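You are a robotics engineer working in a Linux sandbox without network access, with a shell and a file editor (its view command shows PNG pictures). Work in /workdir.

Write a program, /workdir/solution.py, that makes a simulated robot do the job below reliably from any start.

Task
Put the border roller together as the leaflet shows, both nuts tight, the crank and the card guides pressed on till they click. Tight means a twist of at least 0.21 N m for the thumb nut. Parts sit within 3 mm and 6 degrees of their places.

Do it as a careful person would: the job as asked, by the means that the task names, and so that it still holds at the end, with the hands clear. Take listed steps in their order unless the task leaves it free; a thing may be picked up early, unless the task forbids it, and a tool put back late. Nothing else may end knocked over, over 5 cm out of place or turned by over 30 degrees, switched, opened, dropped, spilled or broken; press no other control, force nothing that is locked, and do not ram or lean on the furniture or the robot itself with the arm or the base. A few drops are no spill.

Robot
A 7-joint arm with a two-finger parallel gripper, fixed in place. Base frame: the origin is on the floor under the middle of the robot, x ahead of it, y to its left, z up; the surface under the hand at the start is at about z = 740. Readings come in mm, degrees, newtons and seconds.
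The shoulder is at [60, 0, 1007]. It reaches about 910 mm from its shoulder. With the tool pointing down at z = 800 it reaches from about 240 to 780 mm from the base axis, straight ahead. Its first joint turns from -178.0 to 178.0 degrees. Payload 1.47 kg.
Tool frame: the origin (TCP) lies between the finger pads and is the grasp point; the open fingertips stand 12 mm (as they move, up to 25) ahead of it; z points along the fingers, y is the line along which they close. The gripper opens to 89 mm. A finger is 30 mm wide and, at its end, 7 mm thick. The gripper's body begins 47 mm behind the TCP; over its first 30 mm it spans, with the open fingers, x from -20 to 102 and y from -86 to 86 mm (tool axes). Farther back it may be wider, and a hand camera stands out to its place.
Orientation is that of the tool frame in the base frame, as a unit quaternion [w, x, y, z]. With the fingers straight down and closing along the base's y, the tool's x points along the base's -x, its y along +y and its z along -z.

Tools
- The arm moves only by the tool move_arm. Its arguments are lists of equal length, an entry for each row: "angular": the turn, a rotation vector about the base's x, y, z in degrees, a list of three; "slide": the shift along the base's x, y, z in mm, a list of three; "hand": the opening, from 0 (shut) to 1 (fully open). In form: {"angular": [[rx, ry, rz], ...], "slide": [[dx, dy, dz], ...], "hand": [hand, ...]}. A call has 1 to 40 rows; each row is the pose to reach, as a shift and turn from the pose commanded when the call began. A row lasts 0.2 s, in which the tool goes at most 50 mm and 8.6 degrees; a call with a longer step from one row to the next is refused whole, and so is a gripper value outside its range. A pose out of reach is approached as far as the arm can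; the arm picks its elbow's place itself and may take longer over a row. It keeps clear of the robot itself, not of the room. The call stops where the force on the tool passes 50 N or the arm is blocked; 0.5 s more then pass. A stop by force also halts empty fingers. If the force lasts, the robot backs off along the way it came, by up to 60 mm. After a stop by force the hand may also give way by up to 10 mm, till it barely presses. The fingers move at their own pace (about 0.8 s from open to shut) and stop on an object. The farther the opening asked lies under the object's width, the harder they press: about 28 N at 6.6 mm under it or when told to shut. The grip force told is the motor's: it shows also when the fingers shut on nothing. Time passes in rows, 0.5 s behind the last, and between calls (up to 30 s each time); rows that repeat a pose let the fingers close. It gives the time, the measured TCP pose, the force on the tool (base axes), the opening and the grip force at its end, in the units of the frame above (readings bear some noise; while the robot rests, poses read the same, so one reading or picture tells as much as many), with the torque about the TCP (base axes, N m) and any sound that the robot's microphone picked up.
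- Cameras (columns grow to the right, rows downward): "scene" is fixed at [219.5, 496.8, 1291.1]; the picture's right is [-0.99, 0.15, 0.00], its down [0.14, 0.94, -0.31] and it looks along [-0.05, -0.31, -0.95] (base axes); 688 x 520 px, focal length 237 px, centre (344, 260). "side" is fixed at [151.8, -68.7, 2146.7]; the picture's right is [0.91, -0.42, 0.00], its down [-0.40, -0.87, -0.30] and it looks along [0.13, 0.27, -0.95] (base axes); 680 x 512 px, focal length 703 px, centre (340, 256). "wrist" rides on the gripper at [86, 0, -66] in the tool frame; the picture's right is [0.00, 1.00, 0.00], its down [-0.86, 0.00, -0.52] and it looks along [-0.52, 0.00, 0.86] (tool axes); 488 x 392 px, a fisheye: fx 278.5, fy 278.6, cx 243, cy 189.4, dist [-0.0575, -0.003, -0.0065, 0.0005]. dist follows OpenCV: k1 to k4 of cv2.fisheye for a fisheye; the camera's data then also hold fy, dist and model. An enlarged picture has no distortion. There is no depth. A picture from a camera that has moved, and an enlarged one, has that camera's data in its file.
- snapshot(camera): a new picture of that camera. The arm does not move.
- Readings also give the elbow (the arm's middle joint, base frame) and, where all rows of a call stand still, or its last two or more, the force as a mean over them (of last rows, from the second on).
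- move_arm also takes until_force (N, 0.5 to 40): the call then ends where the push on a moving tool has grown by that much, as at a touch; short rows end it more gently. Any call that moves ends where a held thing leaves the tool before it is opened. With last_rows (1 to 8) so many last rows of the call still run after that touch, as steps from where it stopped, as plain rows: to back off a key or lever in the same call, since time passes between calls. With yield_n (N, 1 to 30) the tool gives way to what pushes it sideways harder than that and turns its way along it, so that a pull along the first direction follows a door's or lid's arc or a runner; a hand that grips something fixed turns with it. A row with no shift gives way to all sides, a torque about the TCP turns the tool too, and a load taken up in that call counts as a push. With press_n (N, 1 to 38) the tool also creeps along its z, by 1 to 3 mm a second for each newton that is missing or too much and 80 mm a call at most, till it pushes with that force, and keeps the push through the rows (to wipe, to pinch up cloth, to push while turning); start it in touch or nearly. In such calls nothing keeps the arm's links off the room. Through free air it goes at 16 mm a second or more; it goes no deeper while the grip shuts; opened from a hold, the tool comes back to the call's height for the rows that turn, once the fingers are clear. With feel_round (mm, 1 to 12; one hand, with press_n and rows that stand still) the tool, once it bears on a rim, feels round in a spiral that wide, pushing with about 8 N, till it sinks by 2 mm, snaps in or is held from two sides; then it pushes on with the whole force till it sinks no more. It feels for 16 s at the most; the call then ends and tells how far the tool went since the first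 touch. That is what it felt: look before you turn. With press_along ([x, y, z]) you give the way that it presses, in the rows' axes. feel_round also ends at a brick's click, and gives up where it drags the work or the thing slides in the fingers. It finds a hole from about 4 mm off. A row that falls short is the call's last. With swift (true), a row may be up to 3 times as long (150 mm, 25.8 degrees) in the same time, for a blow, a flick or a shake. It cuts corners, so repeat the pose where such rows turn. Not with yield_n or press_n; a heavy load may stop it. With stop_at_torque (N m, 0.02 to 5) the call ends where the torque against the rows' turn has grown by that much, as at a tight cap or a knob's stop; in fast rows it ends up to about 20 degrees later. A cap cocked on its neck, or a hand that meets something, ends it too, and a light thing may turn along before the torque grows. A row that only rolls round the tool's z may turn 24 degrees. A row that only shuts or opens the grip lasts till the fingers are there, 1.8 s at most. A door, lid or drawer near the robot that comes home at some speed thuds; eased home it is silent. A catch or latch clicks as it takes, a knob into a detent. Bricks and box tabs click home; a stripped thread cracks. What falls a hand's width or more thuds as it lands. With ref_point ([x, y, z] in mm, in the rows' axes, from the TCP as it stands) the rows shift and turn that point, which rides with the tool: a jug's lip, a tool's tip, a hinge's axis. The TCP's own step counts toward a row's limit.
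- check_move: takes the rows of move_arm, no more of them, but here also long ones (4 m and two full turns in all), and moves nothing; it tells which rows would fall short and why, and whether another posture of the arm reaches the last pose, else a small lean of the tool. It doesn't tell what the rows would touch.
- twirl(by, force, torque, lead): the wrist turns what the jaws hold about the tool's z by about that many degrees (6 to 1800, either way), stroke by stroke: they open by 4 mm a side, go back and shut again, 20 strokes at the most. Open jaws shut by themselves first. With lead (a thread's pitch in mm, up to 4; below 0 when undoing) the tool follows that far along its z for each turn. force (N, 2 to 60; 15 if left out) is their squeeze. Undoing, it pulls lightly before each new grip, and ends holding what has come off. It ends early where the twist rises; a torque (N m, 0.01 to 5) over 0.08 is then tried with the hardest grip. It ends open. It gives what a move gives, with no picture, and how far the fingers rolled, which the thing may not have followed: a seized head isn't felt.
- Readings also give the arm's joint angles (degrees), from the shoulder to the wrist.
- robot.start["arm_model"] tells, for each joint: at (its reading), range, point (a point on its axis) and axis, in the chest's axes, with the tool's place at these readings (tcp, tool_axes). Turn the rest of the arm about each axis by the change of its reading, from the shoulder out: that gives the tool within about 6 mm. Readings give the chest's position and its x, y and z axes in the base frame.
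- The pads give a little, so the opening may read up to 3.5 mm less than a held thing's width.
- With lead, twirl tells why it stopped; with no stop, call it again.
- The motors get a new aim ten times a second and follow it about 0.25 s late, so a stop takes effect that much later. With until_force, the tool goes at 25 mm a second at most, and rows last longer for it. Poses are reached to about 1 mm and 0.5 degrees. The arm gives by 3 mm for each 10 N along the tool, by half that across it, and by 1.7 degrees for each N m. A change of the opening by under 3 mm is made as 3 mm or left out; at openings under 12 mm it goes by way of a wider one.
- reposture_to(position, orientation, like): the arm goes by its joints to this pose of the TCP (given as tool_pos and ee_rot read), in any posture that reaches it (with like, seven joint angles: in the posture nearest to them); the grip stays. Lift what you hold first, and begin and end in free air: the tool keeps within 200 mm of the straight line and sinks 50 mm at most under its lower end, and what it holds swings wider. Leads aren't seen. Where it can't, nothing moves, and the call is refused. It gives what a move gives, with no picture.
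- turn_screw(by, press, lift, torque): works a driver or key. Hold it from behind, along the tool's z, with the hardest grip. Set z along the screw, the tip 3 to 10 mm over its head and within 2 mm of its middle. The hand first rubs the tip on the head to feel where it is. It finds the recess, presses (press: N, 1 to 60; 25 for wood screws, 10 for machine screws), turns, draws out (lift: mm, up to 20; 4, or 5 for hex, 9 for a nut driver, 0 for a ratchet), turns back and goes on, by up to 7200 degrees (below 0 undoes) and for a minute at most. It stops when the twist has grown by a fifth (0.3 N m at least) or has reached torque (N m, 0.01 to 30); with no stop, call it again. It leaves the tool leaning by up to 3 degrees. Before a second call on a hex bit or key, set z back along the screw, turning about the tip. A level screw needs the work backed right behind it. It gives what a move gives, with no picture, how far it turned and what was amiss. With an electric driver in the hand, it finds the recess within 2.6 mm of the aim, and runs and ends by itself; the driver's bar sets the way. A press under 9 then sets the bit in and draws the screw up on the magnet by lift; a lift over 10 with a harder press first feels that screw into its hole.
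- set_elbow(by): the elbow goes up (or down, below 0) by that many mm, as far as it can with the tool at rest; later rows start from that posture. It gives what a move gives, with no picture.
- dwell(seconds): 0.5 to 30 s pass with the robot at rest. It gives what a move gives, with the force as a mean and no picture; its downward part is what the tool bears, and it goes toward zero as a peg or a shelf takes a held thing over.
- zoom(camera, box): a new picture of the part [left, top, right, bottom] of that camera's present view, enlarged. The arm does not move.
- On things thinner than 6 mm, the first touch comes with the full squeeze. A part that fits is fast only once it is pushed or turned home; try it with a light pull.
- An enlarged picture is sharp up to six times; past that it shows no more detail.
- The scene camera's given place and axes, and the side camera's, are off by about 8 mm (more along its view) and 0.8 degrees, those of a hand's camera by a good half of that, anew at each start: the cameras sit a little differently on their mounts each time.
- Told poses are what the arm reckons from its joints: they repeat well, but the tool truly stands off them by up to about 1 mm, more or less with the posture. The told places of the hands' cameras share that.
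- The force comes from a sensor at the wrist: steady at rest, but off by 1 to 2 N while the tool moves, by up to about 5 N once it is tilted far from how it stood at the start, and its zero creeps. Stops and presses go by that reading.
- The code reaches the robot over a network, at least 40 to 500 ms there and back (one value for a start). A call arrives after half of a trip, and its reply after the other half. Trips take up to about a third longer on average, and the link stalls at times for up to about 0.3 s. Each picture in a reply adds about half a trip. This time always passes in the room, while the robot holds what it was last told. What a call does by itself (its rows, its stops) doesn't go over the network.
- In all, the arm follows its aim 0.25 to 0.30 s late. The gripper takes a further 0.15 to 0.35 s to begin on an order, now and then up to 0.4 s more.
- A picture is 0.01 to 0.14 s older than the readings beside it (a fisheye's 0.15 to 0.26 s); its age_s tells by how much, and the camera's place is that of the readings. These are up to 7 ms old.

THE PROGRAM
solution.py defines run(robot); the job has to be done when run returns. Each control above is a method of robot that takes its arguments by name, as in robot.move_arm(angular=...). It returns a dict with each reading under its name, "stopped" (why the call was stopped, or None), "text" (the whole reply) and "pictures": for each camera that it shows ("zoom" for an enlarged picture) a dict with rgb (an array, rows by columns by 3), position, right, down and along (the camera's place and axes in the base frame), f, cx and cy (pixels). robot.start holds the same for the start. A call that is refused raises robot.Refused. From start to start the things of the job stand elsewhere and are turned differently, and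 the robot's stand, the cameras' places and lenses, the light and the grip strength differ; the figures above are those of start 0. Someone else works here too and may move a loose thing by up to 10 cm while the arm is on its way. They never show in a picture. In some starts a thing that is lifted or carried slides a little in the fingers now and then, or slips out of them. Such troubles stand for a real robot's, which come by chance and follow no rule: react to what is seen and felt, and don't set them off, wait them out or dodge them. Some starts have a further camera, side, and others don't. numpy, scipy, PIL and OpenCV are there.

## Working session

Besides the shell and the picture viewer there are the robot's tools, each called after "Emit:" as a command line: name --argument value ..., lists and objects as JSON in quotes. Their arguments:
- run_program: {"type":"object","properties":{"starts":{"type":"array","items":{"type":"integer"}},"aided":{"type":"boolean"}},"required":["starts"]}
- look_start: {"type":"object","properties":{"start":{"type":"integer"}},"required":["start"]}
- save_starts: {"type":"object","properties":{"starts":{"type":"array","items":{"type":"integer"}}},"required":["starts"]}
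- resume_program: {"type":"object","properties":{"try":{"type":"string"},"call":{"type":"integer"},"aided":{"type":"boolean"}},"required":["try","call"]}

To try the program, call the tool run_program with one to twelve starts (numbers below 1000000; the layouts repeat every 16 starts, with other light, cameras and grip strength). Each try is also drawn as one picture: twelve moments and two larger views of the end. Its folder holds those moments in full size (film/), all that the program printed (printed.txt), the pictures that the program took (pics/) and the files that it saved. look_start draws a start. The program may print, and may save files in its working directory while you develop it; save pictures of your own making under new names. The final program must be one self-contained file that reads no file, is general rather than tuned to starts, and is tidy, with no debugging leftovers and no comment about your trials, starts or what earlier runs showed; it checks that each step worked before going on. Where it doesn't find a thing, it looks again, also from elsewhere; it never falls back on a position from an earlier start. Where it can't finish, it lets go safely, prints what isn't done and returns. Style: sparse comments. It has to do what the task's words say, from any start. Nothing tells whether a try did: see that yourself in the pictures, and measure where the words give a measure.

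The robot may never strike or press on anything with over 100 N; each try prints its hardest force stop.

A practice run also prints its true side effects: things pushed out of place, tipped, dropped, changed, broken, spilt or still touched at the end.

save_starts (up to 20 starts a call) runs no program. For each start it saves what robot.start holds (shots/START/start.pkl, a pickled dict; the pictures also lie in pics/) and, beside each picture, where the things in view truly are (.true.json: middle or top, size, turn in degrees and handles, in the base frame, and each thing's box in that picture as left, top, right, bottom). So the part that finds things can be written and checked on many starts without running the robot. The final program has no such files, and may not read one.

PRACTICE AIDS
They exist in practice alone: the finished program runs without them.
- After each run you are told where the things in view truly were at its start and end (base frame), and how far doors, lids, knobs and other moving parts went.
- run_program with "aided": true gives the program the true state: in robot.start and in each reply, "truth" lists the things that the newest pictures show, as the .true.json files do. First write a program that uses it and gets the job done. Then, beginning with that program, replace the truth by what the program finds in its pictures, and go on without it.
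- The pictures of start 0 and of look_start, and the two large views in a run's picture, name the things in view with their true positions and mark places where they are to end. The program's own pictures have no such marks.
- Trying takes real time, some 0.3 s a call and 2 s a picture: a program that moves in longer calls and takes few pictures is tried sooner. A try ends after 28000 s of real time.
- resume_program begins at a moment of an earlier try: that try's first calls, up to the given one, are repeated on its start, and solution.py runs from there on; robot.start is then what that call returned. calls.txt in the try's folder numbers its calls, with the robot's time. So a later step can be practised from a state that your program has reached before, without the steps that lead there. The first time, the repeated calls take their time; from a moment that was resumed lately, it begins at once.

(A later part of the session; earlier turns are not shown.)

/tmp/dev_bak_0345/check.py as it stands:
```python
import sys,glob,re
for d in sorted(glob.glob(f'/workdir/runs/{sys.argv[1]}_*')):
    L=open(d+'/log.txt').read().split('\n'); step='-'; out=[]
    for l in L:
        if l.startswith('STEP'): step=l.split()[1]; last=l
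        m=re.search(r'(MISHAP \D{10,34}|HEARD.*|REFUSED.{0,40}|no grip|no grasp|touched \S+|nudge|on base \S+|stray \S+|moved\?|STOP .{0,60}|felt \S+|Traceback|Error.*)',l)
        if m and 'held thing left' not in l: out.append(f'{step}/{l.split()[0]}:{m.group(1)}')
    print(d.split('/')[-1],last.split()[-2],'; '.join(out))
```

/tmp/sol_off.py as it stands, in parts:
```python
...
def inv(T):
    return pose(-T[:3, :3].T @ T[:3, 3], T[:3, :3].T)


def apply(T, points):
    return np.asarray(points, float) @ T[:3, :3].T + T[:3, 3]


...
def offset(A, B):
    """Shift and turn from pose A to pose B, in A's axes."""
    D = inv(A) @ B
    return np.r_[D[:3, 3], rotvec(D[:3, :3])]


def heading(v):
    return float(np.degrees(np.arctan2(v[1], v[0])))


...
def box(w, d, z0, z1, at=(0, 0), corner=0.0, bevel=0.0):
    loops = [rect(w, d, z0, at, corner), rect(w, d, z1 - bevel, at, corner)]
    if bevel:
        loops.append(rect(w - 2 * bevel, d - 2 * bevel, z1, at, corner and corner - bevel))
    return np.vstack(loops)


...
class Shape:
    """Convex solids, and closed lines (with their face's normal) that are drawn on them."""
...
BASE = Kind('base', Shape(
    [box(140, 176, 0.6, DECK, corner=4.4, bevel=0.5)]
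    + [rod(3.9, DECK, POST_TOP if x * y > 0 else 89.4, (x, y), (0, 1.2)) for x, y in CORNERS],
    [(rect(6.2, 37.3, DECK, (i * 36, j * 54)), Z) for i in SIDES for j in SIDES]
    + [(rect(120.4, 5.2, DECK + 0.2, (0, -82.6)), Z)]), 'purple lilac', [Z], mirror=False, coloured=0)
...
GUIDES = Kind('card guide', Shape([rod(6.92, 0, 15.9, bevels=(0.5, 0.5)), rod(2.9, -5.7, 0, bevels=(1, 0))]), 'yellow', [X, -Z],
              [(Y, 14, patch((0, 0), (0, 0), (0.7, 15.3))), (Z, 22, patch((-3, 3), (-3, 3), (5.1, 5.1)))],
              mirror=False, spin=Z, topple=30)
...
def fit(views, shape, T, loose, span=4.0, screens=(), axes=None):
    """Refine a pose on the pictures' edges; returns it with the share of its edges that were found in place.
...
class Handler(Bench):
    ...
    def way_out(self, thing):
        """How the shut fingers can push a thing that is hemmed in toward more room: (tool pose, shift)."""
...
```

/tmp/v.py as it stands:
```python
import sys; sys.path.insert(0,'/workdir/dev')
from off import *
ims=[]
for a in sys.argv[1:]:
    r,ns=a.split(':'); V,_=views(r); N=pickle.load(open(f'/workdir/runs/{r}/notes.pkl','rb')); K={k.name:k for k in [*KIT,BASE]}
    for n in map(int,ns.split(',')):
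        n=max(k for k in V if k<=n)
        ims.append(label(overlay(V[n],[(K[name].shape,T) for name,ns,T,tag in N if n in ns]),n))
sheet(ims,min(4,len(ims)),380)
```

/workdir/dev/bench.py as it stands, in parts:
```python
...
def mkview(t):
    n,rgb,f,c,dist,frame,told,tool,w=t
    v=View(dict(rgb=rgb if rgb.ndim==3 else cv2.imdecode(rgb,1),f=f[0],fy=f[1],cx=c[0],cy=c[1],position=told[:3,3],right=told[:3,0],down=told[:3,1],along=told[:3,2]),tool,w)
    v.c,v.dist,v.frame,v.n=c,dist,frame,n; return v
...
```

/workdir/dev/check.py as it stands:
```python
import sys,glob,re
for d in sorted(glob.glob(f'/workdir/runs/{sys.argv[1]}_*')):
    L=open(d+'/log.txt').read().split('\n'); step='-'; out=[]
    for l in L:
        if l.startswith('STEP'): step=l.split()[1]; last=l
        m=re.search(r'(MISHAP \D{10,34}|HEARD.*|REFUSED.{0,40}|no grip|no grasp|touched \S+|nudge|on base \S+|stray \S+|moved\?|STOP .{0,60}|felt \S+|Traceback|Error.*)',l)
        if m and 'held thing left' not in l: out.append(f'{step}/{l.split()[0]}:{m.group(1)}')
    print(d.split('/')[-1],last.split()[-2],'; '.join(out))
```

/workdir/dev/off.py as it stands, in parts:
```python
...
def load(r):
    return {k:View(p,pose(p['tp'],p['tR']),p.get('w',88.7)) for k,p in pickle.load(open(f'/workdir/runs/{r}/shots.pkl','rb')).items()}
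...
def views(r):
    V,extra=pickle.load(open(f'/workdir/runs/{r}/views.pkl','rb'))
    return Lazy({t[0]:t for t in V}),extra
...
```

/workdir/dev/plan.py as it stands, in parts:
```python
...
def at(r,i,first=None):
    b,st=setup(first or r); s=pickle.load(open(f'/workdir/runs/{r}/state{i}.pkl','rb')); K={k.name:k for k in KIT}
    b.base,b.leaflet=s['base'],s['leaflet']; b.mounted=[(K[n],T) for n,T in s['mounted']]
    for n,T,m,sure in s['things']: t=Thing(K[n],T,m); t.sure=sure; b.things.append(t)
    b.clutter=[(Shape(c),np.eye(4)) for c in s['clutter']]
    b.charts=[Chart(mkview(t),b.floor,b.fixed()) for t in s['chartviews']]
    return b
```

Emit:
run_program --starts '[120,121,122,123,124,125,126,127,128,129,130,131]'

```text
start 120: the program ran to its end; ended at 1329 s after 611 calls; force stops 0; side effects: none; picture: runs/033_start120/film.png
truly, at the start (base frame, mm): roller base middle [506.0, 274.0, 798.0], turned -43.0 degrees; bearing block middle [404.0, 160.0, 759.0], turned -43.0 degrees; bearing block middle [122.0, 393.0, 759.0], turned -61.0 degrees; bearing block middle [326.0, 564.0, 759.0], turned 72.0 degrees; bearing block middle [206.0, 305.0, 759.0], turned 44.0 degrees; pressure pad middle [555.0, 90.0, 750.0], turned 41.0 degrees; pressure pad middle [742.0, -25.0, 750.0], turned -167.0 degrees; plain roller middle [657.0, 70.0, 766.0], turned 47.0 degrees; dotted roller middle [705.0, 108.0, 766.0], turned 47.0 degrees; feed table middle [352.0, 228.0, 766.0], turned -32.0 degrees; exit table middle [227.0, 393.0, 766.0], turned 70.0 degrees; top bridge middle [397.0, 486.0, 752.0], turned -43.0 degrees; card guide middle [486.0, 145.0, 753.0], turned 110.0 degrees; card guide middle [399.0, 383.0, 753.0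], turned 126.0 degrees; thumb nut middle [674.0, -93.0, 755.0], turned 72.0 degrees; thumb nut middle [823.0, 141.0, 755.0], turned 106.0 degrees
truly, at the end (base frame, mm): roller base middle [506.0, 274.0, 798.0], turned -43.0 degrees; bearing block middle [467.0, 312.0, 804.0], turned -43.0 degrees; bearing block middle [547.0, 236.0, 804.0], turned 137.0 degrees; bearing block middle [467.0, 312.0, 777.0], turned -43.0 degrees; bearing block middle [546.0, 237.0, 777.0], turned 137.0 degrees; pressure pad middle [546.0, 237.0, 821.0], turned 137.0 degrees; pressure pad middle [467.0, 312.0, 821.0], turned 137.0 degrees; plain roller middle [506.0, 274.0, 785.0], turned -133.0 degrees; dotted roller middle [512.0, 269.0, 811.0], turned -133.0 degrees; feed table middle [470.0, 235.0, 777.0], turned -43.0 degrees; exit table middle [543.0, 314.0, 777.0], turned 137.0 degrees; top bridge middle [507.0, 274.0, 831.0], turned -43.0 degrees; card guide middle [452.0, 251.0, 803.0], turned 5.0 degrees; card guide middle [487.0, 218.0, 803.0], turned 162.0 degrees; thumb nut middle [558.0, 249.0, 846.0], turned 175.0 degrees; thumb nut middle [455.0, 299.0, 846.0], turned -24.0 degrees
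DONE

start 121: the program ran to its end; ended at 1366 s after 577 calls; force stops 0; side effects: none; picture: runs/033_start121/film.png
truly, at the start (base frame, mm): roller base middle [430.0, 327.0, 798.0], turned -46.0 degrees; bearing block middle [243.0, 286.0, 759.0], turned -98.0 degrees; bearing block middle [145.0, 448.0, 759.0], turned 111.0 degrees; bearing block middle [193.0, 612.0, 759.0], turned -89.0 degrees; bearing block middle [75.0, 431.0, 759.0], turned 70.0 degrees; pressure pad middle [402.0, 121.0, 750.0], turned -83.0 degrees; pressure pad middle [628.0, 8.0, 750.0], turned -152.0 degrees; plain roller middle [570.0, 115.0, 766.0], turned 44.0 degrees; dotted roller middle [619.0, 150.0, 766.0], turned 44.0 degrees; feed table middle [320.0, 222.0, 766.0], turned 137.0 degrees; exit table middle [128.0, 554.0, 763.0], turned 160.0 degrees; top bridge middle [255.0, 411.0, 752.0], turned -13.0 degrees; card guide middle [649.0, 318.0, 753.0], turned -49.0 degrees; card guide middle [640.0, 264.0, 753.0], turned 58.0 degrees; thumb nut middle [570.0, 37.0, 755.0], turned -2.0 degrees; thumb nut middle [743.0, 114.0, 755.0], turned 107.0 degrees
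truly, at the end (base frame, mm): roller base middle [430.0, 327.0, 798.0], turned -46.0 degrees; bearing block middle [469.0, 288.0, 777.0], turned -46.0 degrees; bearing block middle [468.0, 288.0, 804.0], turned 134.0 degrees; bearing block middle [393.0, 367.0, 804.0], turned 134.0 degrees; bearing block middle [393.0, 367.0, 777.0], turned -46.0 degrees; pressure pad middle [393.0, 366.0, 821.0], turned -46.0 degrees; pressure pad middle [468.0, 288.0, 821.0], turned -46.0 degrees; plain roller middle [431.0, 328.0, 785.0], turned -136.0 degrees; dotted roller middle [436.0, 322.0, 811.0], turned 44.0 degrees; feed table middle [392.0, 290.0, 777.0], turned 134.0 degrees; exit table middle [469.0, 364.0, 777.0], turned -46.0 degrees; top bridge middle [431.0, 327.0, 831.0], turned -46.0 degrees; card guide middle [375.0, 307.0, 803.0], turned 28.0 degrees; card guide middle [408.0, 272.0, 803.0], turned 43.0 degrees; thumb nut middle [481.0, 299.0, 846.0], turned -116.0 degrees; thumb nut middle [380.0, 355.0, 846.0], turned -7.0 degrees
DONE

start 122: the program ran to its end; ended at 1340 s after 670 calls; force stops 0; side effects: none; picture: runs/033_start122/film.png
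truly, at the start (base frame, mm): roller base middle [451.0, 383.0, 798.0], turned -46.0 degrees; bearing block middle [407.0, 243.0, 759.0], turned -166.0 degrees; bearing block middle [164.0, 434.0, 759.0], turned -28.0 degrees; bearing block middle [220.0, 666.0, 759.0], turned -20.0 degrees; bearing block middle [115.0, 538.0, 759.0], turned 32.0 degrees; pressure pad middle [290.0, 349.0, 750.0], turned -151.0 degrees; pressure pad middle [655.0, 13.0, 747.0], turned -48.0 degrees; plain roller middle [593.0, 172.0, 766.0], turned 44.0 degrees; dotted roller middle [642.0, 208.0, 766.0], turned 44.0 degrees; feed table middle [343.0, 465.0, 766.0], turned 76.0 degrees; exit table middle [298.0, 545.0, 766.0], turned -125.0 degrees; top bridge middle [369.0, 697.0, 752.0], turned -63.0 degrees; card guide middle [543.0, 333.0, 753.0], turned 142.0 degrees; card guide middle [459.0, 525.0, 753.0], turned -61.0 degrees; thumb nut middle [579.0, 1.0, 755.0], turned -46.0 degrees; thumb nut middle [754.0, 222.0, 755.0], turned -50.0 degrees
truly, at the end (base frame, mm): roller base middle [452.0, 383.0, 798.0], turned -46.0 degrees; bearing block middle [491.0, 344.0, 777.0], turned 134.0 degrees; bearing block middle [414.0, 422.0, 777.0], turned -46.0 degrees; bearing block middle [414.0, 423.0, 804.0], turned -46.0 degrees; bearing block middle [490.0, 344.0, 804.0], turned 134.0 degrees; pressure pad middle [413.0, 422.0, 821.0], turned -46.0 degrees; pressure pad middle [490.0, 344.0, 821.0], turned -46.0 degrees; plain roller middle [452.0, 383.0, 785.0], turned -136.0 degrees; dotted roller middle [457.0, 378.0, 811.0], turned -136.0 degrees; feed table middle [413.0, 346.0, 777.0], turned 134.0 degrees; exit table middle [490.0, 421.0, 777.0], turned 134.0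 degrees; top bridge middle [452.0, 383.0, 831.0], turned 134.0 degrees; card guide middle [430.0, 329.0, 803.0], turned 37.0 degrees; card guide middle [396.0, 363.0, 803.0], turned 25.0 degrees; thumb nut middle [502.0, 356.0, 846.0], turned -118.0 degrees; thumb nut middle [401.0, 410.0, 846.0], turned 73.0 degrees
DONE

start 123: the program ran to its end; ended at 1536 s after 662 calls; force stops 0; side effects: none; picture: runs/033_start123/film.png
truly, at the start (base frame, mm): roller base middle [437.0, 256.0, 798.0], turned 139.0 degrees; bearing block middle [423.0, 401.0, 759.0], turned 166.0 degrees; bearing block middle [162.0, 555.0, 759.0], turned 120.0 degrees; bearing block middle [123.0, 472.0, 759.0], turned -4.0 degrees; bearing block middle [292.0, 466.0, 759.0], turned 128.0 degrees; pressure pad middle [516.0, 185.0, 750.0], turned 153.0 degrees; pressure pad middle [761.0, 174.0, 750.0], turned 60.0 degrees; plain roller middle [585.0, 111.0, 766.0], turned 45.0 degrees; dotted roller middle [633.0, 147.0, 766.0], turned 45.0 degrees; feed table middle [336.0, 356.0, 766.0], turned 20.0 degrees; exit table middle [239.0, 502.0, 766.0], turned 72.0 degrees; top bridge middle [340.0, 537.0, 752.0], turned -45.0 degrees; card guide middle [330.0, 438.0, 753.0], turned 28.0 degrees; card guide middle [555.0, 311.0, 753.0], turned -132.0 degrees; thumb nut middle [653.0, 14.0, 755.0], turned 160.0 degrees; thumb nut middle [536.0, -26.0, 755.0], turned 132.0 degrees
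truly, at the end (base frame, mm): roller base middle [434.0, 256.0, 798.0], turned 140.0 degrees; bearing block middle [392.0, 291.0, 777.0], turned -40.0 degrees; bearing block middle [392.0, 291.0, 804.0], turned -40.0 degrees; bearing block middle [477.0, 221.0, 804.0], turned 141.0 degrees; bearing block middle [477.0, 221.0, 777.0], turned -40.0 degrees; pressure pad middle [391.0, 291.0, 821.0], turned -40.0 degrees; pressure pad middle [477.0, 221.0, 821.0], turned 141.0 degrees; plain roller middle [435.0, 256.0, 785.0], turned -129.0 degrees; dotted roller middle [428.0, 261.0, 811.0], turned 50.0 degrees; feed table middle [468.0, 298.0, 777.0], turned 140.0 degrees; exit table middle [400.0, 214.0, 777.0], turned 140.0 degrees; top bridge middle [434.0, 255.0, 831.0], turned -39.0 degrees; card guide middle [450.0, 313.0, 803.0], turned 30.0 degrees; card guide middle [487.0, 282.0, 803.0], turned 31.0 degrees; thumb nut middle [487.0, 234.0, 846.0], turned -134.0 degrees; thumb nut middle [381.0, 278.0, 846.0], turned 120.0 degrees
DONE

start 124: the program ran to its end; ended at 1393 s after 697 calls; force stops 0; side effects: none; picture: runs/033_start124/film.png
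truly, at the start (base frame, mm): roller base middle [507.0, 203.0, 798.0], turned -143.0 degrees; bearing block middle [430.0, 82.0, 759.0], turned 59.0 degrees; bearing block middle [276.0, 405.0, 759.0], turned -151.0 degrees; bearing block middle [155.0, 313.0, 759.0], turned -38.0 degrees; bearing block middle [193.0, 432.0, 759.0], turned -141.0 degrees; pressure pad middle [231.0, 223.0, 750.0], turned -160.0 degrees; pressure pad middle [695.0, -109.0, 750.0], turned 179.0 degrees; plain roller middle [611.0, 16.0, 766.0], turned 43.0 degrees; dotted roller middle [661.0, 51.0, 766.0], turned 43.0 degrees; feed table middle [331.0, 317.0, 766.0], turned -126.0 degrees; exit table middle [236.0, 488.0, 766.0], turned 78.0 degrees; top bridge middle [406.0, 456.0, 752.0], turned -6.0 degrees; card guide middle [413.0, 157.0, 753.0], turned 71.0 degrees; card guide middle [339.0, 101.0, 753.0], turned 106.0 degrees; thumb nut middle [714.0, 63.0, 755.0], turned 43.0 degrees; thumb nut middle [771.0, -30.0, 755.0], turned -119.0 degrees
truly, at the end (base frame, mm): roller base middle [507.0, 204.0, 798.0], turned -143.0 degrees; bearing block middle [464.0, 170.0, 804.0], turned -142.0 degrees; bearing block middle [551.0, 237.0, 804.0], turned -142.0 degrees; bearing block middle [551.0, 237.0, 777.0], turned -143.0 degrees; bearing block middle [464.0, 170.0, 777.0], turned -143.0 degrees; pressure pad middle [551.0, 237.0, 821.0], turned 38.0 degrees; pressure pad middle [463.0, 171.0, 821.0], turned -143.0 degrees; plain roller middle [507.0, 204.0, 785.0], turned -53.0 degrees; dotted roller middle [501.0, 199.0, 811.0], turned -52.0 degrees; feed table middle [475.0, 247.0, 777.0], turned -143.0 degrees; exit table middle [540.0, 161.0, 777.0], turned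 37.0 degrees; top bridge middle [508.0, 204.0, 831.0], turned -143.0 degrees; card guide middle [456.0, 232.0, 803.0], turned 24.0 degrees; card guide middle [494.0, 261.0, 803.0], turned 66.0 degrees; thumb nut middle [541.0, 251.0, 846.0], turned -73.0 degrees; thumb nut middle [474.0, 157.0, 846.0], turned -152.0 degrees
DONE

start 125: the program ran to its end; ended at 1600 s after 715 calls; force stops 0; side effects: none; picture: runs/033_start125/film.png
truly, at the start (base frame, mm): roller base middle [457.0, -111.0, 798.0], turned -90.0 degrees; bearing block middle [328.0, -219.0, 759.0], turned 123.0 degrees; bearing block middle [372.0, 62.0, 759.0], turned 42.0 degrees; bearing block middle [335.0, 274.0, 758.0], turned -47.0 degrees; bearing block middle [270.0, 165.0, 759.0], turned 14.0 degrees; pressure pad middle [583.0, -237.0, 750.0], turned 149.0 degrees; pressure pad middle [398.0, -488.0, 750.0], turned 160.0 degrees; plain roller middle [411.0, -361.0, 766.0], turned 0.0 degrees; dotted roller middle [471.0, -370.0, 766.0], turned 0.0 degrees; feed table middle [282.0, -32.0, 766.0], turned 98.0 degrees; exit table middle [447.0, 172.0, 766.0], turned 100.0 degrees; top bridge middle [629.0, 130.0, 752.0], turned 3.0 degrees; card guide middle [516.0, -292.0, 753.0], turned 135.0 degrees; card guide middle [524.0, 18.0, 753.0], turned -34.0 degrees; thumb nut middle [298.0, -444.0, 755.0], turned -137.0 degrees; thumb nut middle [503.0, -483.0, 755.0], turned -119.0 degrees
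truly, at the end (base frame, mm): roller base middle [457.0, -112.0, 798.0], turned -90.0 degrees; bearing block middle [458.0, -166.0, 804.0], turned -90.0 degrees; bearing block middle [458.0, -56.0, 804.0], turned 89.0 degrees; bearing block middle [458.0, -57.0, 777.0], turned 90.0 degrees; pressure pad middle [457.0, -56.0, 821.0], turned 90.0 degrees; pressure pad middle [458.0, -167.0, 821.0], turned -91.0 degrees; plain roller middle [458.0, -112.0, 785.0], turned 180.0 degrees; dotted roller middle [458.0, -119.0, 811.0], turned 180.0 degrees; feed table middle [404.0, -112.0, 777.0], turned -90.0 degrees; exit table middle [512.0, -112.0, 777.0], turned 90.0 degrees; top bridge middle [457.0, -112.0, 831.0], turned 90.0 degrees; card guide middle [404.0, -88.0, 803.0], turned -41.0 degrees; card guide middle [403.0, -136.0, 803.0], turned -22.0 degrees; thumb nut middle [474.0, -167.0, 846.0], turned -137.0 degrees; thumb nut middle [441.0, -56.0, 846.0], turned -141.0 degrees; roller crank middle [458.0, -204.0, 791.0], turned 3.0 degrees
DONE

start 126: the program ran to its end; ended at 776 s after 383 calls; force stops 0; side effects: none; picture: runs/033_start126/film.png
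truly, at the start (base frame, mm): roller base middle [264.0, 445.0, 798.0], turned -48.0 degrees; bearing block middle [274.0, 596.0, 759.0], turned -53.0 degrees; bearing block middle [-6.0, 487.0, 759.0], turned 90.0 degrees; bearing block middle [25.0, 572.0, 759.0], turned 46.0 degrees; bearing block middle [-31.0, 550.0, 759.0], turned 74.0 degrees; pressure pad middle [314.0, 235.0, 750.0], turned -170.0 degrees; pressure pad middle [617.0, 347.0, 750.0], turned 168.0 degrees; plain roller middle [399.0, 230.0, 766.0], turned 42.0 degrees; dotted roller middle [449.0, 264.0, 766.0], turned 42.0 degrees; feed table middle [168.0, 535.0, 766.0], turned -30.0 degrees; exit table middle [-91.0, 632.0, 763.0], turned 101.0 degrees; top bridge middle [95.0, 696.0, 752.0], turned -36.0 degrees; card guide middle [410.0, 528.0, 753.0], turned -46.0 degrees; card guide middle [153.0, 309.0, 753.0], turned 62.0 degrees; thumb nut middle [346.0, 90.0, 755.0], turned -48.0 degrees; thumb nut middle [472.0, 110.0, 755.0], turned 176.0 degrees
truly, at the end (base frame, mm): roller base middle [264.0, 445.0, 798.0], turned -48.0 degrees; bearing block middle [301.0, 405.0, 777.0], turned 132.0 degrees; bearing block middle [-6.0, 487.0, 759.0], turned 90.0 degrees; bearing block middle [228.0, 486.0, 777.0], turned -48.0 degrees; bearing block middle [-31.0, 550.0, 759.0], turned 74.0 degrees; pressure pad middle [314.0, 235.0, 750.0], turned -170.0 degrees; pressure pad middle [617.0, 347.0, 750.0], turned 168.0 degrees; plain roller middle [264.0, 446.0, 785.0], turned 42.0 degrees; dotted roller middle [449.0, 264.0, 766.0], turned 42.0 degrees; feed table middle [225.0, 409.0, 777.0], turned 132.0 degrees; exit table middle [304.0, 482.0, 777.0], turned -48.0 degrees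; top bridge middle [95.0, 696.0, 752.0], turned -36.0 degrees; card guide middle [411.0, 528.0, 753.0], turned -5.0 degrees; card guide middle [209.0, 427.0, 803.0], turned 0.0 degrees; thumb nut middle [346.0, 90.0, 755.0], turned -48.0 degrees; thumb nut middle [472.0, 110.0, 755.0], turned 176.0 degrees
FAILED 6 Stuck('no card guide is to be had')

start 127: the program ran to its end; ended at 1537 s after 687 calls; force stops 0; side effects: none; picture: runs/033_start127/film.png
truly, at the start (base frame, mm): roller base middle [513.0, 298.0, 798.0], turned -80.0 degrees; bearing block middle [593.0, 540.0, 759.0], turned -116.0 degrees; bearing block middle [307.0, 516.0, 759.0], turned 31.0 degrees; bearing block middle [187.0, 550.0, 758.0], turned 161.0 degrees; bearing block middle [366.0, 635.0, 759.0], turned -59.0 degrees; pressure pad middle [703.0, 329.0, 750.0], turned -60.0 degrees; pressure pad middle [656.0, -11.0, 750.0], turned -176.0 degrees; plain roller middle [689.0, 144.0, 766.0], turned 42.0 degrees; dotted roller middle [739.0, 179.0, 766.0], turned 42.0 degrees; feed table middle [436.0, 477.0, 766.0], turned 102.0 degrees; exit table middle [236.0, 689.0, 760.0], turned -144.0 degrees; top bridge middle [462.0, 580.0, 752.0], turned -48.0 degrees; card guide middle [654.0, 340.0, 753.0], turned 172.0 degrees; card guide middle [396.0, 385.0, 753.0], turned 17.0 degrees; thumb nut middle [814.0, 84.0, 755.0], turned 78.0 degrees; thumb nut middle [749.0, 42.0, 755.0], turned 54.0 degrees
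truly, at the end (base frame, mm): roller base middle [513.0, 298.0, 798.0], turned -80.0 degrees; bearing block middle [504.0, 352.0, 804.0], turned 100.0 degrees; bearing block middle [504.0, 352.0, 777.0], turned 100.0 degrees; bearing block middle [523.0, 244.0, 804.0], turned -80.0 degrees; bearing block middle [523.0, 244.0, 777.0], turned -80.0 degrees; pressure pad middle [504.0, 352.0, 821.0], turned -80.0 degrees; pressure pad middle [522.0, 244.0, 821.0], turned -81.0 degrees; plain roller middle [514.0, 298.0, 785.0], turned -170.0 degrees; dotted roller middle [515.0, 291.0, 811.0], turned -170.0 degrees; feed table middle [460.0, 289.0, 777.0], turned -80.0 degrees; exit table middle [566.0, 307.0, 777.0], turned 100.0 degrees; top bridge middle [513.0, 298.0, 831.0], turned 100.0 degrees; card guide middle [464.0, 265.0, 803.0], turned 35.0 degrees; card guide middle [456.0, 313.0, 803.0], turned -9.0 degrees; thumb nut middle [487.0, 349.0, 846.0], turned -156.0 degrees; thumb nut middle [539.0, 247.0, 846.0], turned 60.0 degrees
DONE

start 128: the program ran to its end; ended at 1318 s after 619 calls; force stops 0; side effects: none; picture: runs/033_start128/film.png
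truly, at the start (base frame, mm): roller base middle [359.0, 303.0, 798.0], turned 52.0 degrees; bearing block middle [354.0, 506.0, 759.0], turned -23.0 degrees; bearing block middle [87.0, 451.0, 759.0], turned 80.0 degrees; bearing block middle [59.0, 399.0, 759.0], turned -124.0 degrees; bearing block middle [27.0, 495.0, 759.0], turned -95.0 degrees; pressure pad middle [178.0, 303.0, 750.0], turned 30.0 degrees; pressure pad middle [563.0, -14.0, 750.0], turned -49.0 degrees; plain roller middle [497.0, 129.0, 766.0], turned 45.0 degrees; dotted roller middle [546.0, 166.0, 766.0], turned 45.0 degrees; feed table middle [255.0, 418.0, 766.0], turned 140.0 degrees; exit table middle [112.0, 562.0, 766.0], turned 89.0 degrees; top bridge middle [243.0, 648.0, 752.0], turned 54.0 degrees; card guide middle [154.0, 358.0, 753.0], turned 138.0 degrees; card guide middle [486.0, 332.0, 753.0], turned -136.0 degrees; thumb nut middle [463.0, -35.0, 755.0], turned 153.0 degrees; thumb nut middle [480.0, 32.0, 755.0], turned 71.0 degrees
truly, at the end (base frame, mm): roller base middle [359.0, 304.0, 798.0], turned 52.0 degrees; bearing block middle [325.0, 261.0, 777.0], turned -129.0 degrees; bearing block middle [394.0, 346.0, 804.0], turned 51.0 degrees; bearing block middle [394.0, 347.0, 777.0], turned -128.0 degrees; bearing block middle [325.0, 260.0, 804.0], turned -128.0 degrees; pressure pad middle [325.0, 260.0, 821.0], turned 51.0 degrees; pressure pad middle [393.0, 346.0, 821.0], turned -127.0 degrees; plain roller middle [360.0, 304.0, 785.0], turned -38.0 degrees; dotted roller middle [364.0, 309.0, 811.0], turned -39.0 degrees; feed table middle [402.0, 270.0, 777.0], turned -128.0 degrees; exit table middle [317.0, 337.0, 777.0], turned 52.0 degrees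; top bridge middle [360.0, 304.0, 831.0], turned 52.0 degrees; card guide middle [417.0, 289.0, 803.0], turned 43.0 degrees; card guide middle [387.0, 251.0, 803.0], turned 27.0 degrees; thumb nut middle [338.0, 250.0, 846.0], turned -62.0 degrees; thumb nut middle [380.0, 357.0, 846.0], turned 35.0 degrees
DONE

start 129: the program ran to its end; ended at 1387 s after 575 calls; force stops 0; side effects: none; picture: runs/033_start129/film.png
truly, at the start (base frame, mm): roller base middle [376.0, 348.0, 798.0], turned -45.0 degrees; bearing block middle [271.0, 442.0, 759.0], turned -80.0 degrees; bearing block middle [140.0, 609.0, 759.0], turned 59.0 degrees; bearing block middle [67.0, 413.0, 759.0], turned -156.0 degrees; bearing block middle [190.0, 421.0, 759.0], turned -128.0 degrees; pressure pad middle [314.0, 168.0, 750.0], turned -69.0 degrees; pressure pad middle [492.0, 78.0, 750.0], turned 138.0 degrees; plain roller middle [520.0, 138.0, 766.0], turned 45.0 degrees; dotted roller middle [568.0, 175.0, 766.0], turned 45.0 degrees; feed table middle [253.0, 269.0, 766.0], turned 107.0 degrees; exit table middle [53.0, 552.0, 763.0], turned 135.0 degrees; top bridge middle [259.0, 606.0, 752.0], turned -28.0 degrees; card guide middle [611.0, 306.0, 753.0], turned 123.0 degrees; card guide middle [367.0, 467.0, 753.0], turned -69.0 degrees; thumb nut middle [465.0, 21.0, 755.0], turned 161.0 degrees; thumb nut middle [588.0, -19.0, 749.0], turned 74.0 degrees
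truly, at the end (base frame, mm): roller base middle [376.0, 348.0, 798.0], turned -45.0 degrees; bearing block middle [338.0, 387.0, 777.0], turned 135.0 degrees; bearing block middle [338.0, 387.0, 804.0], turned 135.0 degrees; bearing block middle [415.0, 309.0, 804.0], turned -45.0 degrees; bearing block middle [415.0, 309.0, 777.0], turned 135.0 degrees; pressure pad middle [414.0, 309.0, 821.0], turned 135.0 degrees; pressure pad middle [338.0, 387.0, 821.0], turned -45.0 degrees; plain roller middle [377.0, 348.0, 785.0], turned 45.0 degrees; dotted roller middle [382.0, 343.0, 811.0], turned 44.0 degrees; feed table middle [338.0, 310.0, 777.0], turned -45.0 degrees; exit table middle [414.0, 386.0, 777.0], turned 135.0 degrees; top bridge middle [377.0, 347.0, 831.0], turned -45.0 degrees; card guide middle [355.0, 293.0, 803.0], turned 39.0 degrees; card guide middle [321.0, 327.0, 803.0], turned -158.0 degrees; thumb nut middle [427.0, 321.0, 846.0], turned -113.0 degrees; thumb nut middle [325.0, 375.0, 846.0], turned -84.0 degrees
DONE

start 130: the program ran to its end; ended at 1593 s after 680 calls; force stops 0; side effects: none; picture: runs/033_start130/film.png
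truly, at the start (base frame, mm): roller base middle [433.0, 336.0, 798.0], turned 134.0 degrees; bearing block middle [397.0, 525.0, 759.0], turned -98.0 degrees; bearing block middle [72.0, 589.0, 758.0], turned 70.0 degrees; bearing block middle [125.0, 426.0, 759.0], turned 148.0 degrees; bearing block middle [116.0, 519.0, 759.0], turned 35.0 degrees; pressure pad middle [415.0, 166.0, 750.0], turned -50.0 degrees; pressure pad middle [692.0, 112.0, 750.0], turned -79.0 degrees; plain roller middle [544.0, 156.0, 766.0], turned 46.0 degrees; dotted roller middle [592.0, 193.0, 766.0], turned 46.0 degrees; feed table middle [245.0, 380.0, 766.0], turned 135.0 degrees; exit table middle [237.0, 533.0, 766.0], turned -29.0 degrees; top bridge middle [278.0, 656.0, 752.0], turned -97.0 degrees; card guide middle [321.0, 363.0, 753.0], turned 112.0 degrees; card guide middle [367.0, 570.0, 753.0], turned -13.0 degrees; thumb nut middle [711.0, 248.0, 755.0], turned -38.0 degrees; thumb nut middle [566.0, -17.0, 755.0], turned -34.0 degrees
truly, at the end (base frame, mm): roller base middle [433.0, 336.0, 798.0], turned 133.0 degrees; bearing block middle [395.0, 377.0, 777.0], turned -47.0 degrees; bearing block middle [395.0, 377.0, 804.0], turned 134.0 degrees; bearing block middle [471.0, 296.0, 777.0], turned -47.0 degrees; bearing block middle [470.0, 297.0, 804.0], turned 134.0 degrees; pressure pad middle [395.0, 377.0, 821.0], turned -46.0 degrees; pressure pad middle [470.0, 297.0, 821.0], turned 133.0 degrees; plain roller middle [433.0, 336.0, 785.0], turned 43.0 degrees; dotted roller middle [427.0, 342.0, 811.0], turned -136.0 degrees; feed table middle [472.0, 374.0, 777.0], turned -47.0 degrees; exit table middle [394.0, 299.0, 777.0], turned 133.0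 degrees; top bridge middle [433.0, 336.0, 831.0], turned -46.0 degrees; card guide middle [488.0, 356.0, 803.0], turned 0.0 degrees; card guide middle [455.0, 391.0, 803.0], turned 66.0 degrees; thumb nut middle [483.0, 308.0, 846.0], turned -120.0 degrees; thumb nut middle [383.0, 365.0, 846.0], turned -91.0 degrees
DONE

start 131: the program ran to its end; ended at 1217 s after 582 calls; force stops 0; side effects: none; picture: runs/033_start131/film.png
truly, at the start (base frame, mm): roller base middle [399.0, 380.0, 798.0], turned -47.0 degrees; bearing block middle [476.0, 271.0, 759.0], turned -150.0 degrees; bearing block middle [235.0, 682.0, 759.0], turned -85.0 degrees; bearing block middle [42.0, 541.0, 759.0], turned 104.0 degrees; bearing block middle [221.0, 597.0, 759.0], turned 176.0 degrees; pressure pad middle [339.0, 214.0, 750.0], turned -15.0 degrees; pressure pad middle [526.0, -13.0, 750.0], turned -178.0 degrees; plain roller middle [534.0, 165.0, 766.0], turned 43.0 degrees; dotted roller middle [584.0, 199.0, 766.0], turned 43.0 degrees; feed table middle [269.0, 478.0, 766.0], turned -47.0 degrees; exit table middle [137.0, 640.0, 763.0], turned 126.0 degrees; top bridge middle [331.0, 566.0, 752.0], turned -122.0 degrees; card guide middle [385.0, 517.0, 753.0], turned -5.0 degrees; card guide middle [606.0, 340.0, 753.0], turned 151.0 degrees; thumb nut middle [701.0, 165.0, 755.0], turned -46.0 degrees; thumb nut middle [665.0, 211.0, 755.0], turned 132.0 degrees
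truly, at the end (base frame, mm): roller base middle [399.0, 380.0, 798.0], turned -48.0 degrees; bearing block middle [436.0, 340.0, 804.0], turned -47.0 degrees; bearing block middle [362.0, 420.0, 777.0], turned 133.0 degrees; bearing block middle [437.0, 340.0, 777.0], turned -48.0 degrees; bearing block middle [362.0, 421.0, 804.0], turned -47.0 degrees; pressure pad middle [436.0, 340.0, 821.0], turned -47.0 degrees; plain roller middle [400.0, 380.0, 785.0], turned -137.0 degrees; dotted roller middle [405.0, 374.0, 811.0], turned -137.0 degrees; feed table middle [359.0, 344.0, 777.0], turned -48.0 degrees; exit table middle [439.0, 417.0, 777.0], turned 132.0 degrees; top bridge middle [400.0, 380.0, 831.0], turned -48.0 degrees; card guide middle [376.0, 326.0, 803.0], turned 62.0 degrees; card guide middle [343.0, 362.0, 803.0], turned -180.0 degrees; thumb nut middle [350.0, 409.0, 846.0], turned -8.0 degrees; thumb nut middle [449.0, 351.0, 846.0], turned 73.0 degrees; roller crank middle [462.0, 312.0, 791.0], turned -140.0 degrees
DONE
```

```bash
cd /workdir/dev; python3 check.py 033; sed -n '/STEP 5/,$p' ../runs/033_start126/log.txt | cut -c1-200; grep "beari:" ../runs/033_start126/log.txt
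```

```text
033_start120 568 6/236:MISHAP the part slipped out of the finger; 8/361:HEARD thud; 8/361:MISHAP the part slipped out of the finger; 10/438:felt -1.16; 13/535:felt -0.59
033_start121 549 3/130:moved?; 11/452:felt -0.56; 12/466:moved?
033_start122 642 12/516:moved?; 14/606:moved?
033_start123 626 3/150:felt 0.66; 7/314:HEARD thud; 7/314:MISHAP the part slipped out of the finger; 7/330:on base 0.74; 12/536:felt 0.1; 14/589:felt -1.17; 14/608:MISHAP the thumb nut is not tight 
033_start124 670 1/127:felt 5.94; 5/309:MISHAP the card guide does not go into it; 10/567:felt -0.03; 11/588:felt -0.21; 15/694:felt -0.34
033_start125 689 10/563:felt -0.23
033_start126 266 0/78:felt 1.39; 5/200:no grasp; 6/271:no grasp; 6/316:stray 0.89; 6/379:stray 0.88; 6/382:no grasp; 6/Traceback:Traceback
033_start127 637 1/87:no grip; 1/120:felt 6.17; 7/386:moved?; 11/535:felt -0.62; 13/603:felt -0.41
033_start128 592 0/54:moved?; 3/178:felt 0.26; 6/324:MISHAP the base is not where it was ; 7/374:felt 0.49; 8/398:felt 0.81; 10/443:felt -0.25; 11/472:felt -0.21; 14/585:felt -0.48
033_start129 549 0/56:moved?; 4/199:felt 0.55; 10/424:felt -0.27; 11/453:felt -0.39; 12/466:moved?; 14/542:felt -2.32
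033_start130 655 3/131:MISHAP the part slipped out of the finger; 3/214:stray 0.86; 3/237:felt 1.05; 8/463:stray 0.78
033_start131 556 11/456:felt -0.07; 12/466:moved?
STEP 5 card guide 194 50
   200 examine card guide [0.53, 0.99] (0, 9.234973977599935e-06) [412.53 527.42 753.64]
   200 no grasp
   204 examine card guide [0.93, 0.94] (0, 3.257792601184361e-05) [154.9  310.52 753.64]
   208 take False lean 10 0.99 [ 0.01 -0.05  0.54  0.46  0.01 -0.  ] [155.17 310.04 753.65]
   215 gripped 14.0 [ 0.63  0.38 -0.09  0.01 -0.11 -0.15]
   221 held [-0.39  0.24  0.05  0.    0.06  0.07] 0.98 [-0.81  0.21  0.37  0.01  1.08  0.12]
   223 laid -0.18
   231 examine card guide [1.0, 1.0] (0, 1.2074182697257333e-06) [150.35 488.58 753.64]
   238 take True lean 65 1.0 [ 0.   -0.67  1.77  0.33  0.01 -0.  ] [148.48 488.9  753.65]
   242 gripped 14.0 [ 0.52 -0.41  0.23 -0.16 -0.41 -0.05]
   248 held [ 0.36  0.02  0.2   0.    0.04 -0.02] 0.82 [-0.03  0.04  0.47  0.02  2.   -0.02]
   249 base 0.75 [ 2.07 -0.59  0.02 -0.   -0.01  0.05]
   250 play 0.96 [ 0.13  0.15 -0.09 -0.07 -0.04 -0.18]
   253 hover 0 [ 0.31 -0.01 -0.14  0.02 -0.05  0.26]
   254 seat -0.52 [0.3 0.2 1.2] []
   257 sits None 1.0 1.0 [0.45 0.34 0.  ] 0.15
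   264 press 0.5 ['snap']
STEP 6 card guide 266 60
   271 examine card guide [0.97, 0.99] (0, 1.1581149199548762e-05) [412.61 527.63 753.64]
   271 no grasp
   316 stray 0.89 [412.35 528.49 754.69] (0, 1.1683498644625272)
   379 stray 0.88 [412.31 528.4  754.66] (0, 0.23122099658601394)
   382 examine card guide [0.97, 0.99] (0, 1.4589290462454084e-05) [412.45 527.41 753.64]
   382 no grasp
Traceback (most recent call last):
  File "solution.py", line 2199, in run
    j.do(step)
    ~~~~^^^^^^
  File "solution.py", line 2085, in do
    self.mount(step)
    ~~~~~~~~~~^^^^^^
  File "solution.py", line 2021, in mount
    self.fetch(kind, [self.place_for(step, *grip)[1] for grip in kind.grips])
    ~~~~~~~~~~^^^^^^^^^^^^^^^^^^^^^^^^^^^^^^^^^^^^^^^^^^^^^^^^^^^^^^^^^^^^^^^
  File "solution.py", line 1666, in fetch
    thing = self.next_thing(kind)
  File "solution.py", line 1599, in next_thing
    raise Stuck(f'no {kind.name} is to be had')
<run_path>.Stuck: no card guide is to be had
   56 beari: 0.85/3 0.81/0 0.49/0 0.48/0 | press: 0.69/0 0.62/0 | top b: 0.93/0 | feed : 0.86/0 | exit : 0.57/0 | plain: 0.50/0 | dotte: 0.56/0 | thumb: 0.67/0 0.51/0 | card : 0.75/0 0.53/0 | crank: 0.86/0
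```

```bash
cd /workdir/dev; cat plan.py; OMP_NUM_THREADS=1 python3 /tmp/v.py 033_start126:200,271,316,379
```

```text
import sys; sys.path.insert(0,'/workdir/dev')
from bench import *
import sol_off
sol_off.log=lambda *a:None
def job(r):
    b,st=setup(r); s=pickle.load(open(f'/workdir/runs/{r}/state0.pkl','rb')); K={k.name:k for k in KIT}
    for n,T,m,sure in s['things']: t=Thing(K[n],T,m); t.sure=sure; b.things.append(t)
    for c in b.charts: b.note_clutter(c)
    return b
def chain(b,th,places):
    out=''
    for _ in range(7):
        if b.final_grasp(th,places): return out+'F'
        g=b.passing_grasp(th,places)
        if g is None:
            p=b.way_out(th)
            if p is None or out.count('n')>=3: return out+'X'
            th.T=shifted(th.T,p[1]); out+='n'; continue
        th.T=g.to@inv(g.tool)@th.T; k=th.kind
        if k.topple and len(out.replace('n',''))==0: r,T=0,(th.T if k is GUIDES else k.rest_of(th.T)[1]); th.T=k.lying(swing(T[:3,:3]@k.rests[0][2],Z)@T[:3,:3],[*th.middle[:2],b.floor])
        out+=str(th.kind.rest_of(th.T)[0])
    return out+'L'
def one(a):
    r,seed=a; cv2.setNumThreads(1)
    b=job(r); rng=np.random.default_rng(seed); out=r+': '
    for kind in KIT:
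        step=next(s for s in STEPS if s.kind is kind)
        places=[b.place_for(step,*g)[1] for g in kind.grips]
        for rest in range(len(kind.rests)):
            while True:
                T=kind.lying(rot(Z,rng.uniform(0,360))@kind.rests[rest],apply(b.leaflet,[rng.uniform(-340,340),rng.uniform(-380,-10),0]))
                if not touching(apply(T,kind.shape.skin),b.obstacles(),6): break
            th=Thing(kind,T,1); b.things.append(th); t=time.time()
            p=th.middle; c=chain(b,th,places); b.things.remove(th); t=time.time()-t
            out+=f' {kind.name[:3]}{rest}:{c}'+(f'({t:.0f}s)' if t>6 else '')+(f'@{p[:2].round()}r{np.linalg.norm(p[:2]-[60,0]):.0f}' if c[-1]!='F' else '')
    return out
if __name__=='__main__':
    with Pool(2) as p:
        for o in p.imap(one,[(r,i) for i,r in enumerate(sys.argv[1:])]): print(o,flush=True)
def at(r,i,first=None):
    b,st=setup(first or r); s=pickle.load(open(f'/workdir/runs/{r}/state{i}.pkl','rb')); K={k.name:k for k in KIT}
    b.base,b.leaflet=s['base'],s['leaflet']; b.mounted=[(K[n],T) for n,T in s['mounted']]
    for n,T,m,sure in s['things']: t=Thing(K[n],T,m); t.sure=sure; b.things.append(t)
    b.clutter=[(Shape(c),np.eye(4)) for c in s['clutter']]
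    b.charts=[Chart(mkview(t),b.floor,b.fixed()) for t in s['chartviews']]
    return b
```

View /tmp/m.png

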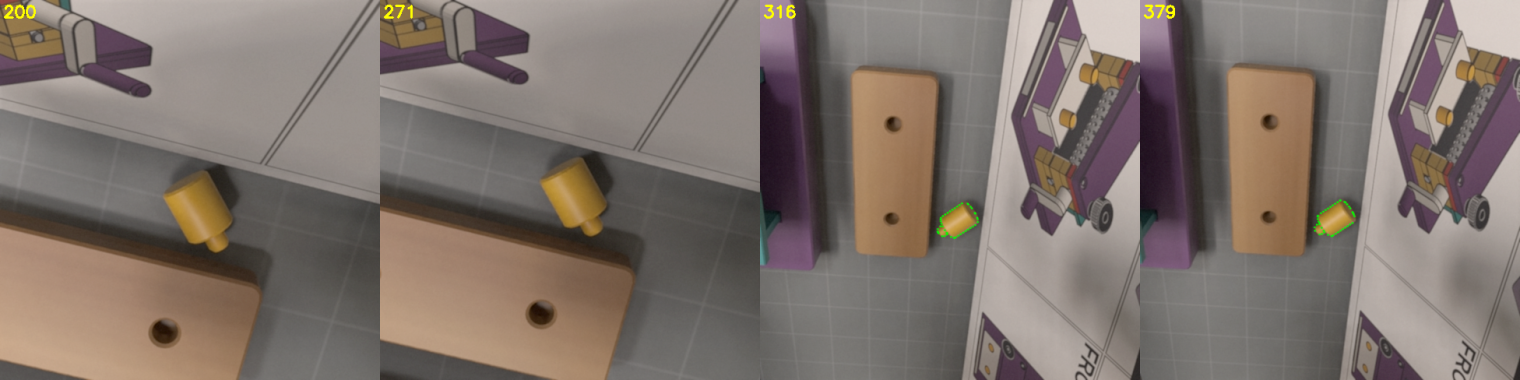

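```bash
cd /workdir/dev; sed -n '/STEP 5/,/STEP 6/p' ../runs/032_start110/log.txt | cut -c1-160 | head -8; cat > /tmp/w.py <<'E'
import sys; sys.path.insert(0,'/workdir/dev')
from plan import *
for r in sys.argv[1:]:
    b=at(r,5)
    V,_=views(r)
    th=min((t for t in b.things if t.kind is GUIDES),key=lambda t:abs(apply(inv(b.leaflet),t.middle)[1]))
    print(r,'leaflet',b.leaflet[:3,3],heading(b.leaflet[:,0]),'local',apply(inv(b.leaflet),th.middle),'floor',b.floor)
    for c,_ in b.clutter:
        p=apply(inv(b.leaflet),c.vertices)
        if np.linalg.norm(c.middle-th.middle)<100: print('  clutter',p.min(0),p.max(0))
    N=pickle.load(open(f'/workdir/runs/{r}/notes.pkl','rb'))
    print('  axis',(inv(b.leaflet)@th.T)[:3,2], 'way',b.way_out(th))
E
OMP_NUM_THREADS=1 python3 /tmp/w.py 033_start126 032_start110
```

```text
STEP 5 card guide 279 139
   283 examine card guide [0.55, 0.99] (0, 2.8187463322313956e-05) [410.51 527.28 752.64]
   289 nudge [ 38.57 -45.96   0.  ] [59.56  0.44  0.27  0.13 -0.45  0.09]
   298 examine card guide [0.94, 0.94] (0, 2.0720507705914895e-05) [448.16 492.06 752.64]
   302 take False lean 40 1.0 [ 0.   -0.34  0.03  0.23  0.   -0.  ] [447.92 492.34 752.65]
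   306 gripped 14.1 [ 0.63  0.05  0.21  0.   -0.08 -0.21]
   312 held [ 0.16 -0.07  0.03 -0.    0.07  0.06] 0.86 [-0.15 -0.14  0.35 -0.05  0.95  0.16]
   314 laid -0.15
033_start126 leaflet [408.48 555.21 746.72] -49.33013220099418 local [ 21.75 -13.06   0.99] floor 746.7248675727088
  clutter [-54.79 -70.74   0.  ] [ 45.69 -25.91  13.  ]
  clutter [-26.16 -70.43   0.  ] [ 50.12 -32.64  13.  ]
  axis [-0.69  0.73 -0.  ] way None
032_start110 leaflet [414.03 554.83 745.72] -46.78376447635391 local [ 19.9  -19.94   0.91] floor 745.7248675727088
  clutter [-58.45 -75.18   0.  ] [ 40.18 -33.74  13.  ]
  clutter [-62.32 -75.53   0.  ] [ 40.03 -33.9   13.  ]
  axis [-0.67  0.74  0.  ] way (array([[  0.64,  -0.74,   0.2 , 389.77],
       [ -0.77,  -0.62,   0.17, 546.37],
       [ -0.  ,  -0.26,  -0.97, 774.18],
       [  0.  ,   0.  ,   0.  ,   1.  ]]), array([ 38.57, -45.96,   0.  ]))
```

```bash
cd /workdir/dev; cat > /tmp/w.py <<'E'
import sys; sys.path.insert(0,'/workdir/dev')
from plan import *
FOOT=Shape([box(400,1,0,1)])
def one(r):
    cv2.setNumThreads(1)
    s=pickle.load(open(f'/workdir/runs/{r}/state0.pkl','rb')); vs=[mkview(t) for t in s['chartviews']][:6]; L=s['leaflet']
    T,sh=fit(vs,FOOT,L,(0.01,10,0.01,0.01,0.01,3),20,[(BASE.shape,s['base'])],axes=L)
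    n=int(r.split('start')[1])
    return n%16,f'{n%16} {r} {L[:2,3]} {heading(L[:,0]):.1f} -> off {offset(L,T)[[1,5]]} yaw {heading(T[:,0]):.2f} y0 {apply(inv(T),[400,400,746])[1]:.1f} share {sh:.2f}'
with Pool(2) as p:
    for _,o in sorted(p.map(one,sys.argv[1:])): print(o)
E
OMP_NUM_THREADS=1 python3 /tmp/w.py $(cd ../runs; ls -d 029_* 032_* 033_*)
```

```text
0 029_start96 [481.96 463.47] -45.1 -> off [-0.04  0.57] yaw -44.48 y0 -102.7 share 0.48
0 032_start112 [490.43 454.55] -44.4 -> off [-0.26 -0.14] yaw -44.50 y0 -102.0 share 0.46
0 033_start128 [517.36 434.6 ] -43.4 -> off [-3.62 -0.44] yaw -43.81 y0 -102.6 share 0.40
1 029_start97 [519.29 465.92] -45.1 -> off [-3.19 -0.04] yaw -45.15 y0 -127.9 share 0.50
1 032_start113 [520.45 459.  ] -43.9 -> off [ 0.14 -1.3 ] yaw -45.17 y0 -127.2 share 0.50
1 033_start129 [519.12 460.32] -44.7 -> off [ 0.26 -0.55] yaw -45.30 y0 -127.4 share 0.40
2 029_start98 [534.57 484.42] -43.6 -> off [-2.79 -0.73] yaw -44.30 y0 -151.6 share 0.53
2 032_start114 [527.81 490.5 ] -44.2 -> off [-1.    0.36] yaw -43.80 y0 -152.8 share 0.42
2 033_start130 [536.8  481.83] -43.9 -> off [-1.63 -0.52] yaw -44.38 y0 -152.5 share 0.53
3 029_start99 [546.8 489.8] -47.0 -> off [-3.81 -0.51] yaw -47.50 y0 -165.1 share 0.53
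3 032_start115 [548.34 488.85] -48.1 -> off [-3.01  0.63] yaw -47.46 y0 -166.4 share 0.51
3 033_start131 [546.64 490.04] -47.6 -> off [-3.71  0.27] yaw -47.35 y0 -165.2 share 0.51
4 029_start100 [661.95 443.02] -46.7 -> off [-3.26  0.1 ] yaw -46.62 y0 -216.7 share 0.50
4 032_start116 [657.16 443.31] -46.5 -> off [-1.01 -0.44] yaw -46.91 y0 -216.4 share 0.51
5 029_start101 [647.73 389.86] -44.5 -> off [-4.12  0.32] yaw -44.18 y0 -161.2 share 0.49
5 032_start117 [612.58 419.87] -44.0 -> off [-0.87 -0.28] yaw -44.26 y0 -161.7 share 0.43
6 029_start102 [ 615.25 -102.95] -89.3 -> off [ 0.11 -0.05] yaw -89.32 y0 -209.4 share 0.53
6 032_start118 [615.09 -64.43] -89.0 -> off [-0.32 -0.12] yaw -89.14 y0 -207.7 share 0.47
7 029_start103 [615.18 344.62] -44.2 -> off [-1.38 -0.32] yaw -44.50 y0 -109.9 share 0.48
7 032_start119 [615.54 347.41] -44.8 -> off [-2.99  0.22] yaw -44.54 y0 -110.7 share 0.49
8 029_start104 [645.55 396.17] -43.3 -> off [-3.18  0.27] yaw -43.06 y0 -161.7 share 0.48
8 033_start120 [644.32 395.99] -42.3 -> off [-1.09 -0.29] yaw -42.57 y0 -161.2 share 0.47
9 029_start105 [576.73 440.61] -46.3 -> off [-3.    0.66] yaw -45.67 y0 -151.8 share 0.54
9 033_start121 [571.42 440.99] -45.7 -> off [-1.35 -0.64] yaw -46.31 y0 -150.9 share 0.53
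10 029_start106 [596.1  496.16] -45.2 -> off [-1.59 -0.23] yaw -45.41 y0 -205.6 share 0.51
10 033_start122 [596.67 495.4 ] -45.9 -> off [-0.71 -0.17] yaw -46.04 y0 -207.1 share 0.46
11 029_start107 [584.07 440.95] -44.7 -> off [-5.07 -0.49] yaw -45.20 y0 -154.4 share 0.50
11 033_start123 [580.62 438.96] -44.6 -> off [-1.92 -0.69] yaw -45.32 y0 -153.9 share 0.55
12 032_start108 [621.44 343.63] -47.5 -> off [-2.05  0.03] yaw -47.46 y0 -123.0 share 0.43
12 033_start124 [618.26 341.86] -45.6 -> off [-0.31 -0.43] yaw -46.04 y0 -116.4 share 0.51
13 032_start109 [ 639.44 -140.05] -89.4 -> off [-2.32 -0.67] yaw -90.09 y0 -238.0 share 0.54
13 033_start125 [ 638.83 -167.34] -89.7 -> off [-1.91 -0.39] yaw -90.11 y0 -238.0 share 0.54
14 032_start110 [414.03 554.83] -46.8 -> off [-4.58 -0.77] yaw -47.56 y0 -110.3 share 0.49
14 033_start126 [408.48 555.21] -49.3 -> off [2.4  0.94] yaw -48.39 y0 -111.8 share 0.45
15 032_start111 [698.06 474.33] -46.9 -> off [-3.33 -0.67] yaw -47.54 y0 -266.7 share 0.51
15 033_start127 [686.34 485.42] -47.7 -> off [0.92 0.39] yaw -47.34 y0 -269.4 share 0.40
```

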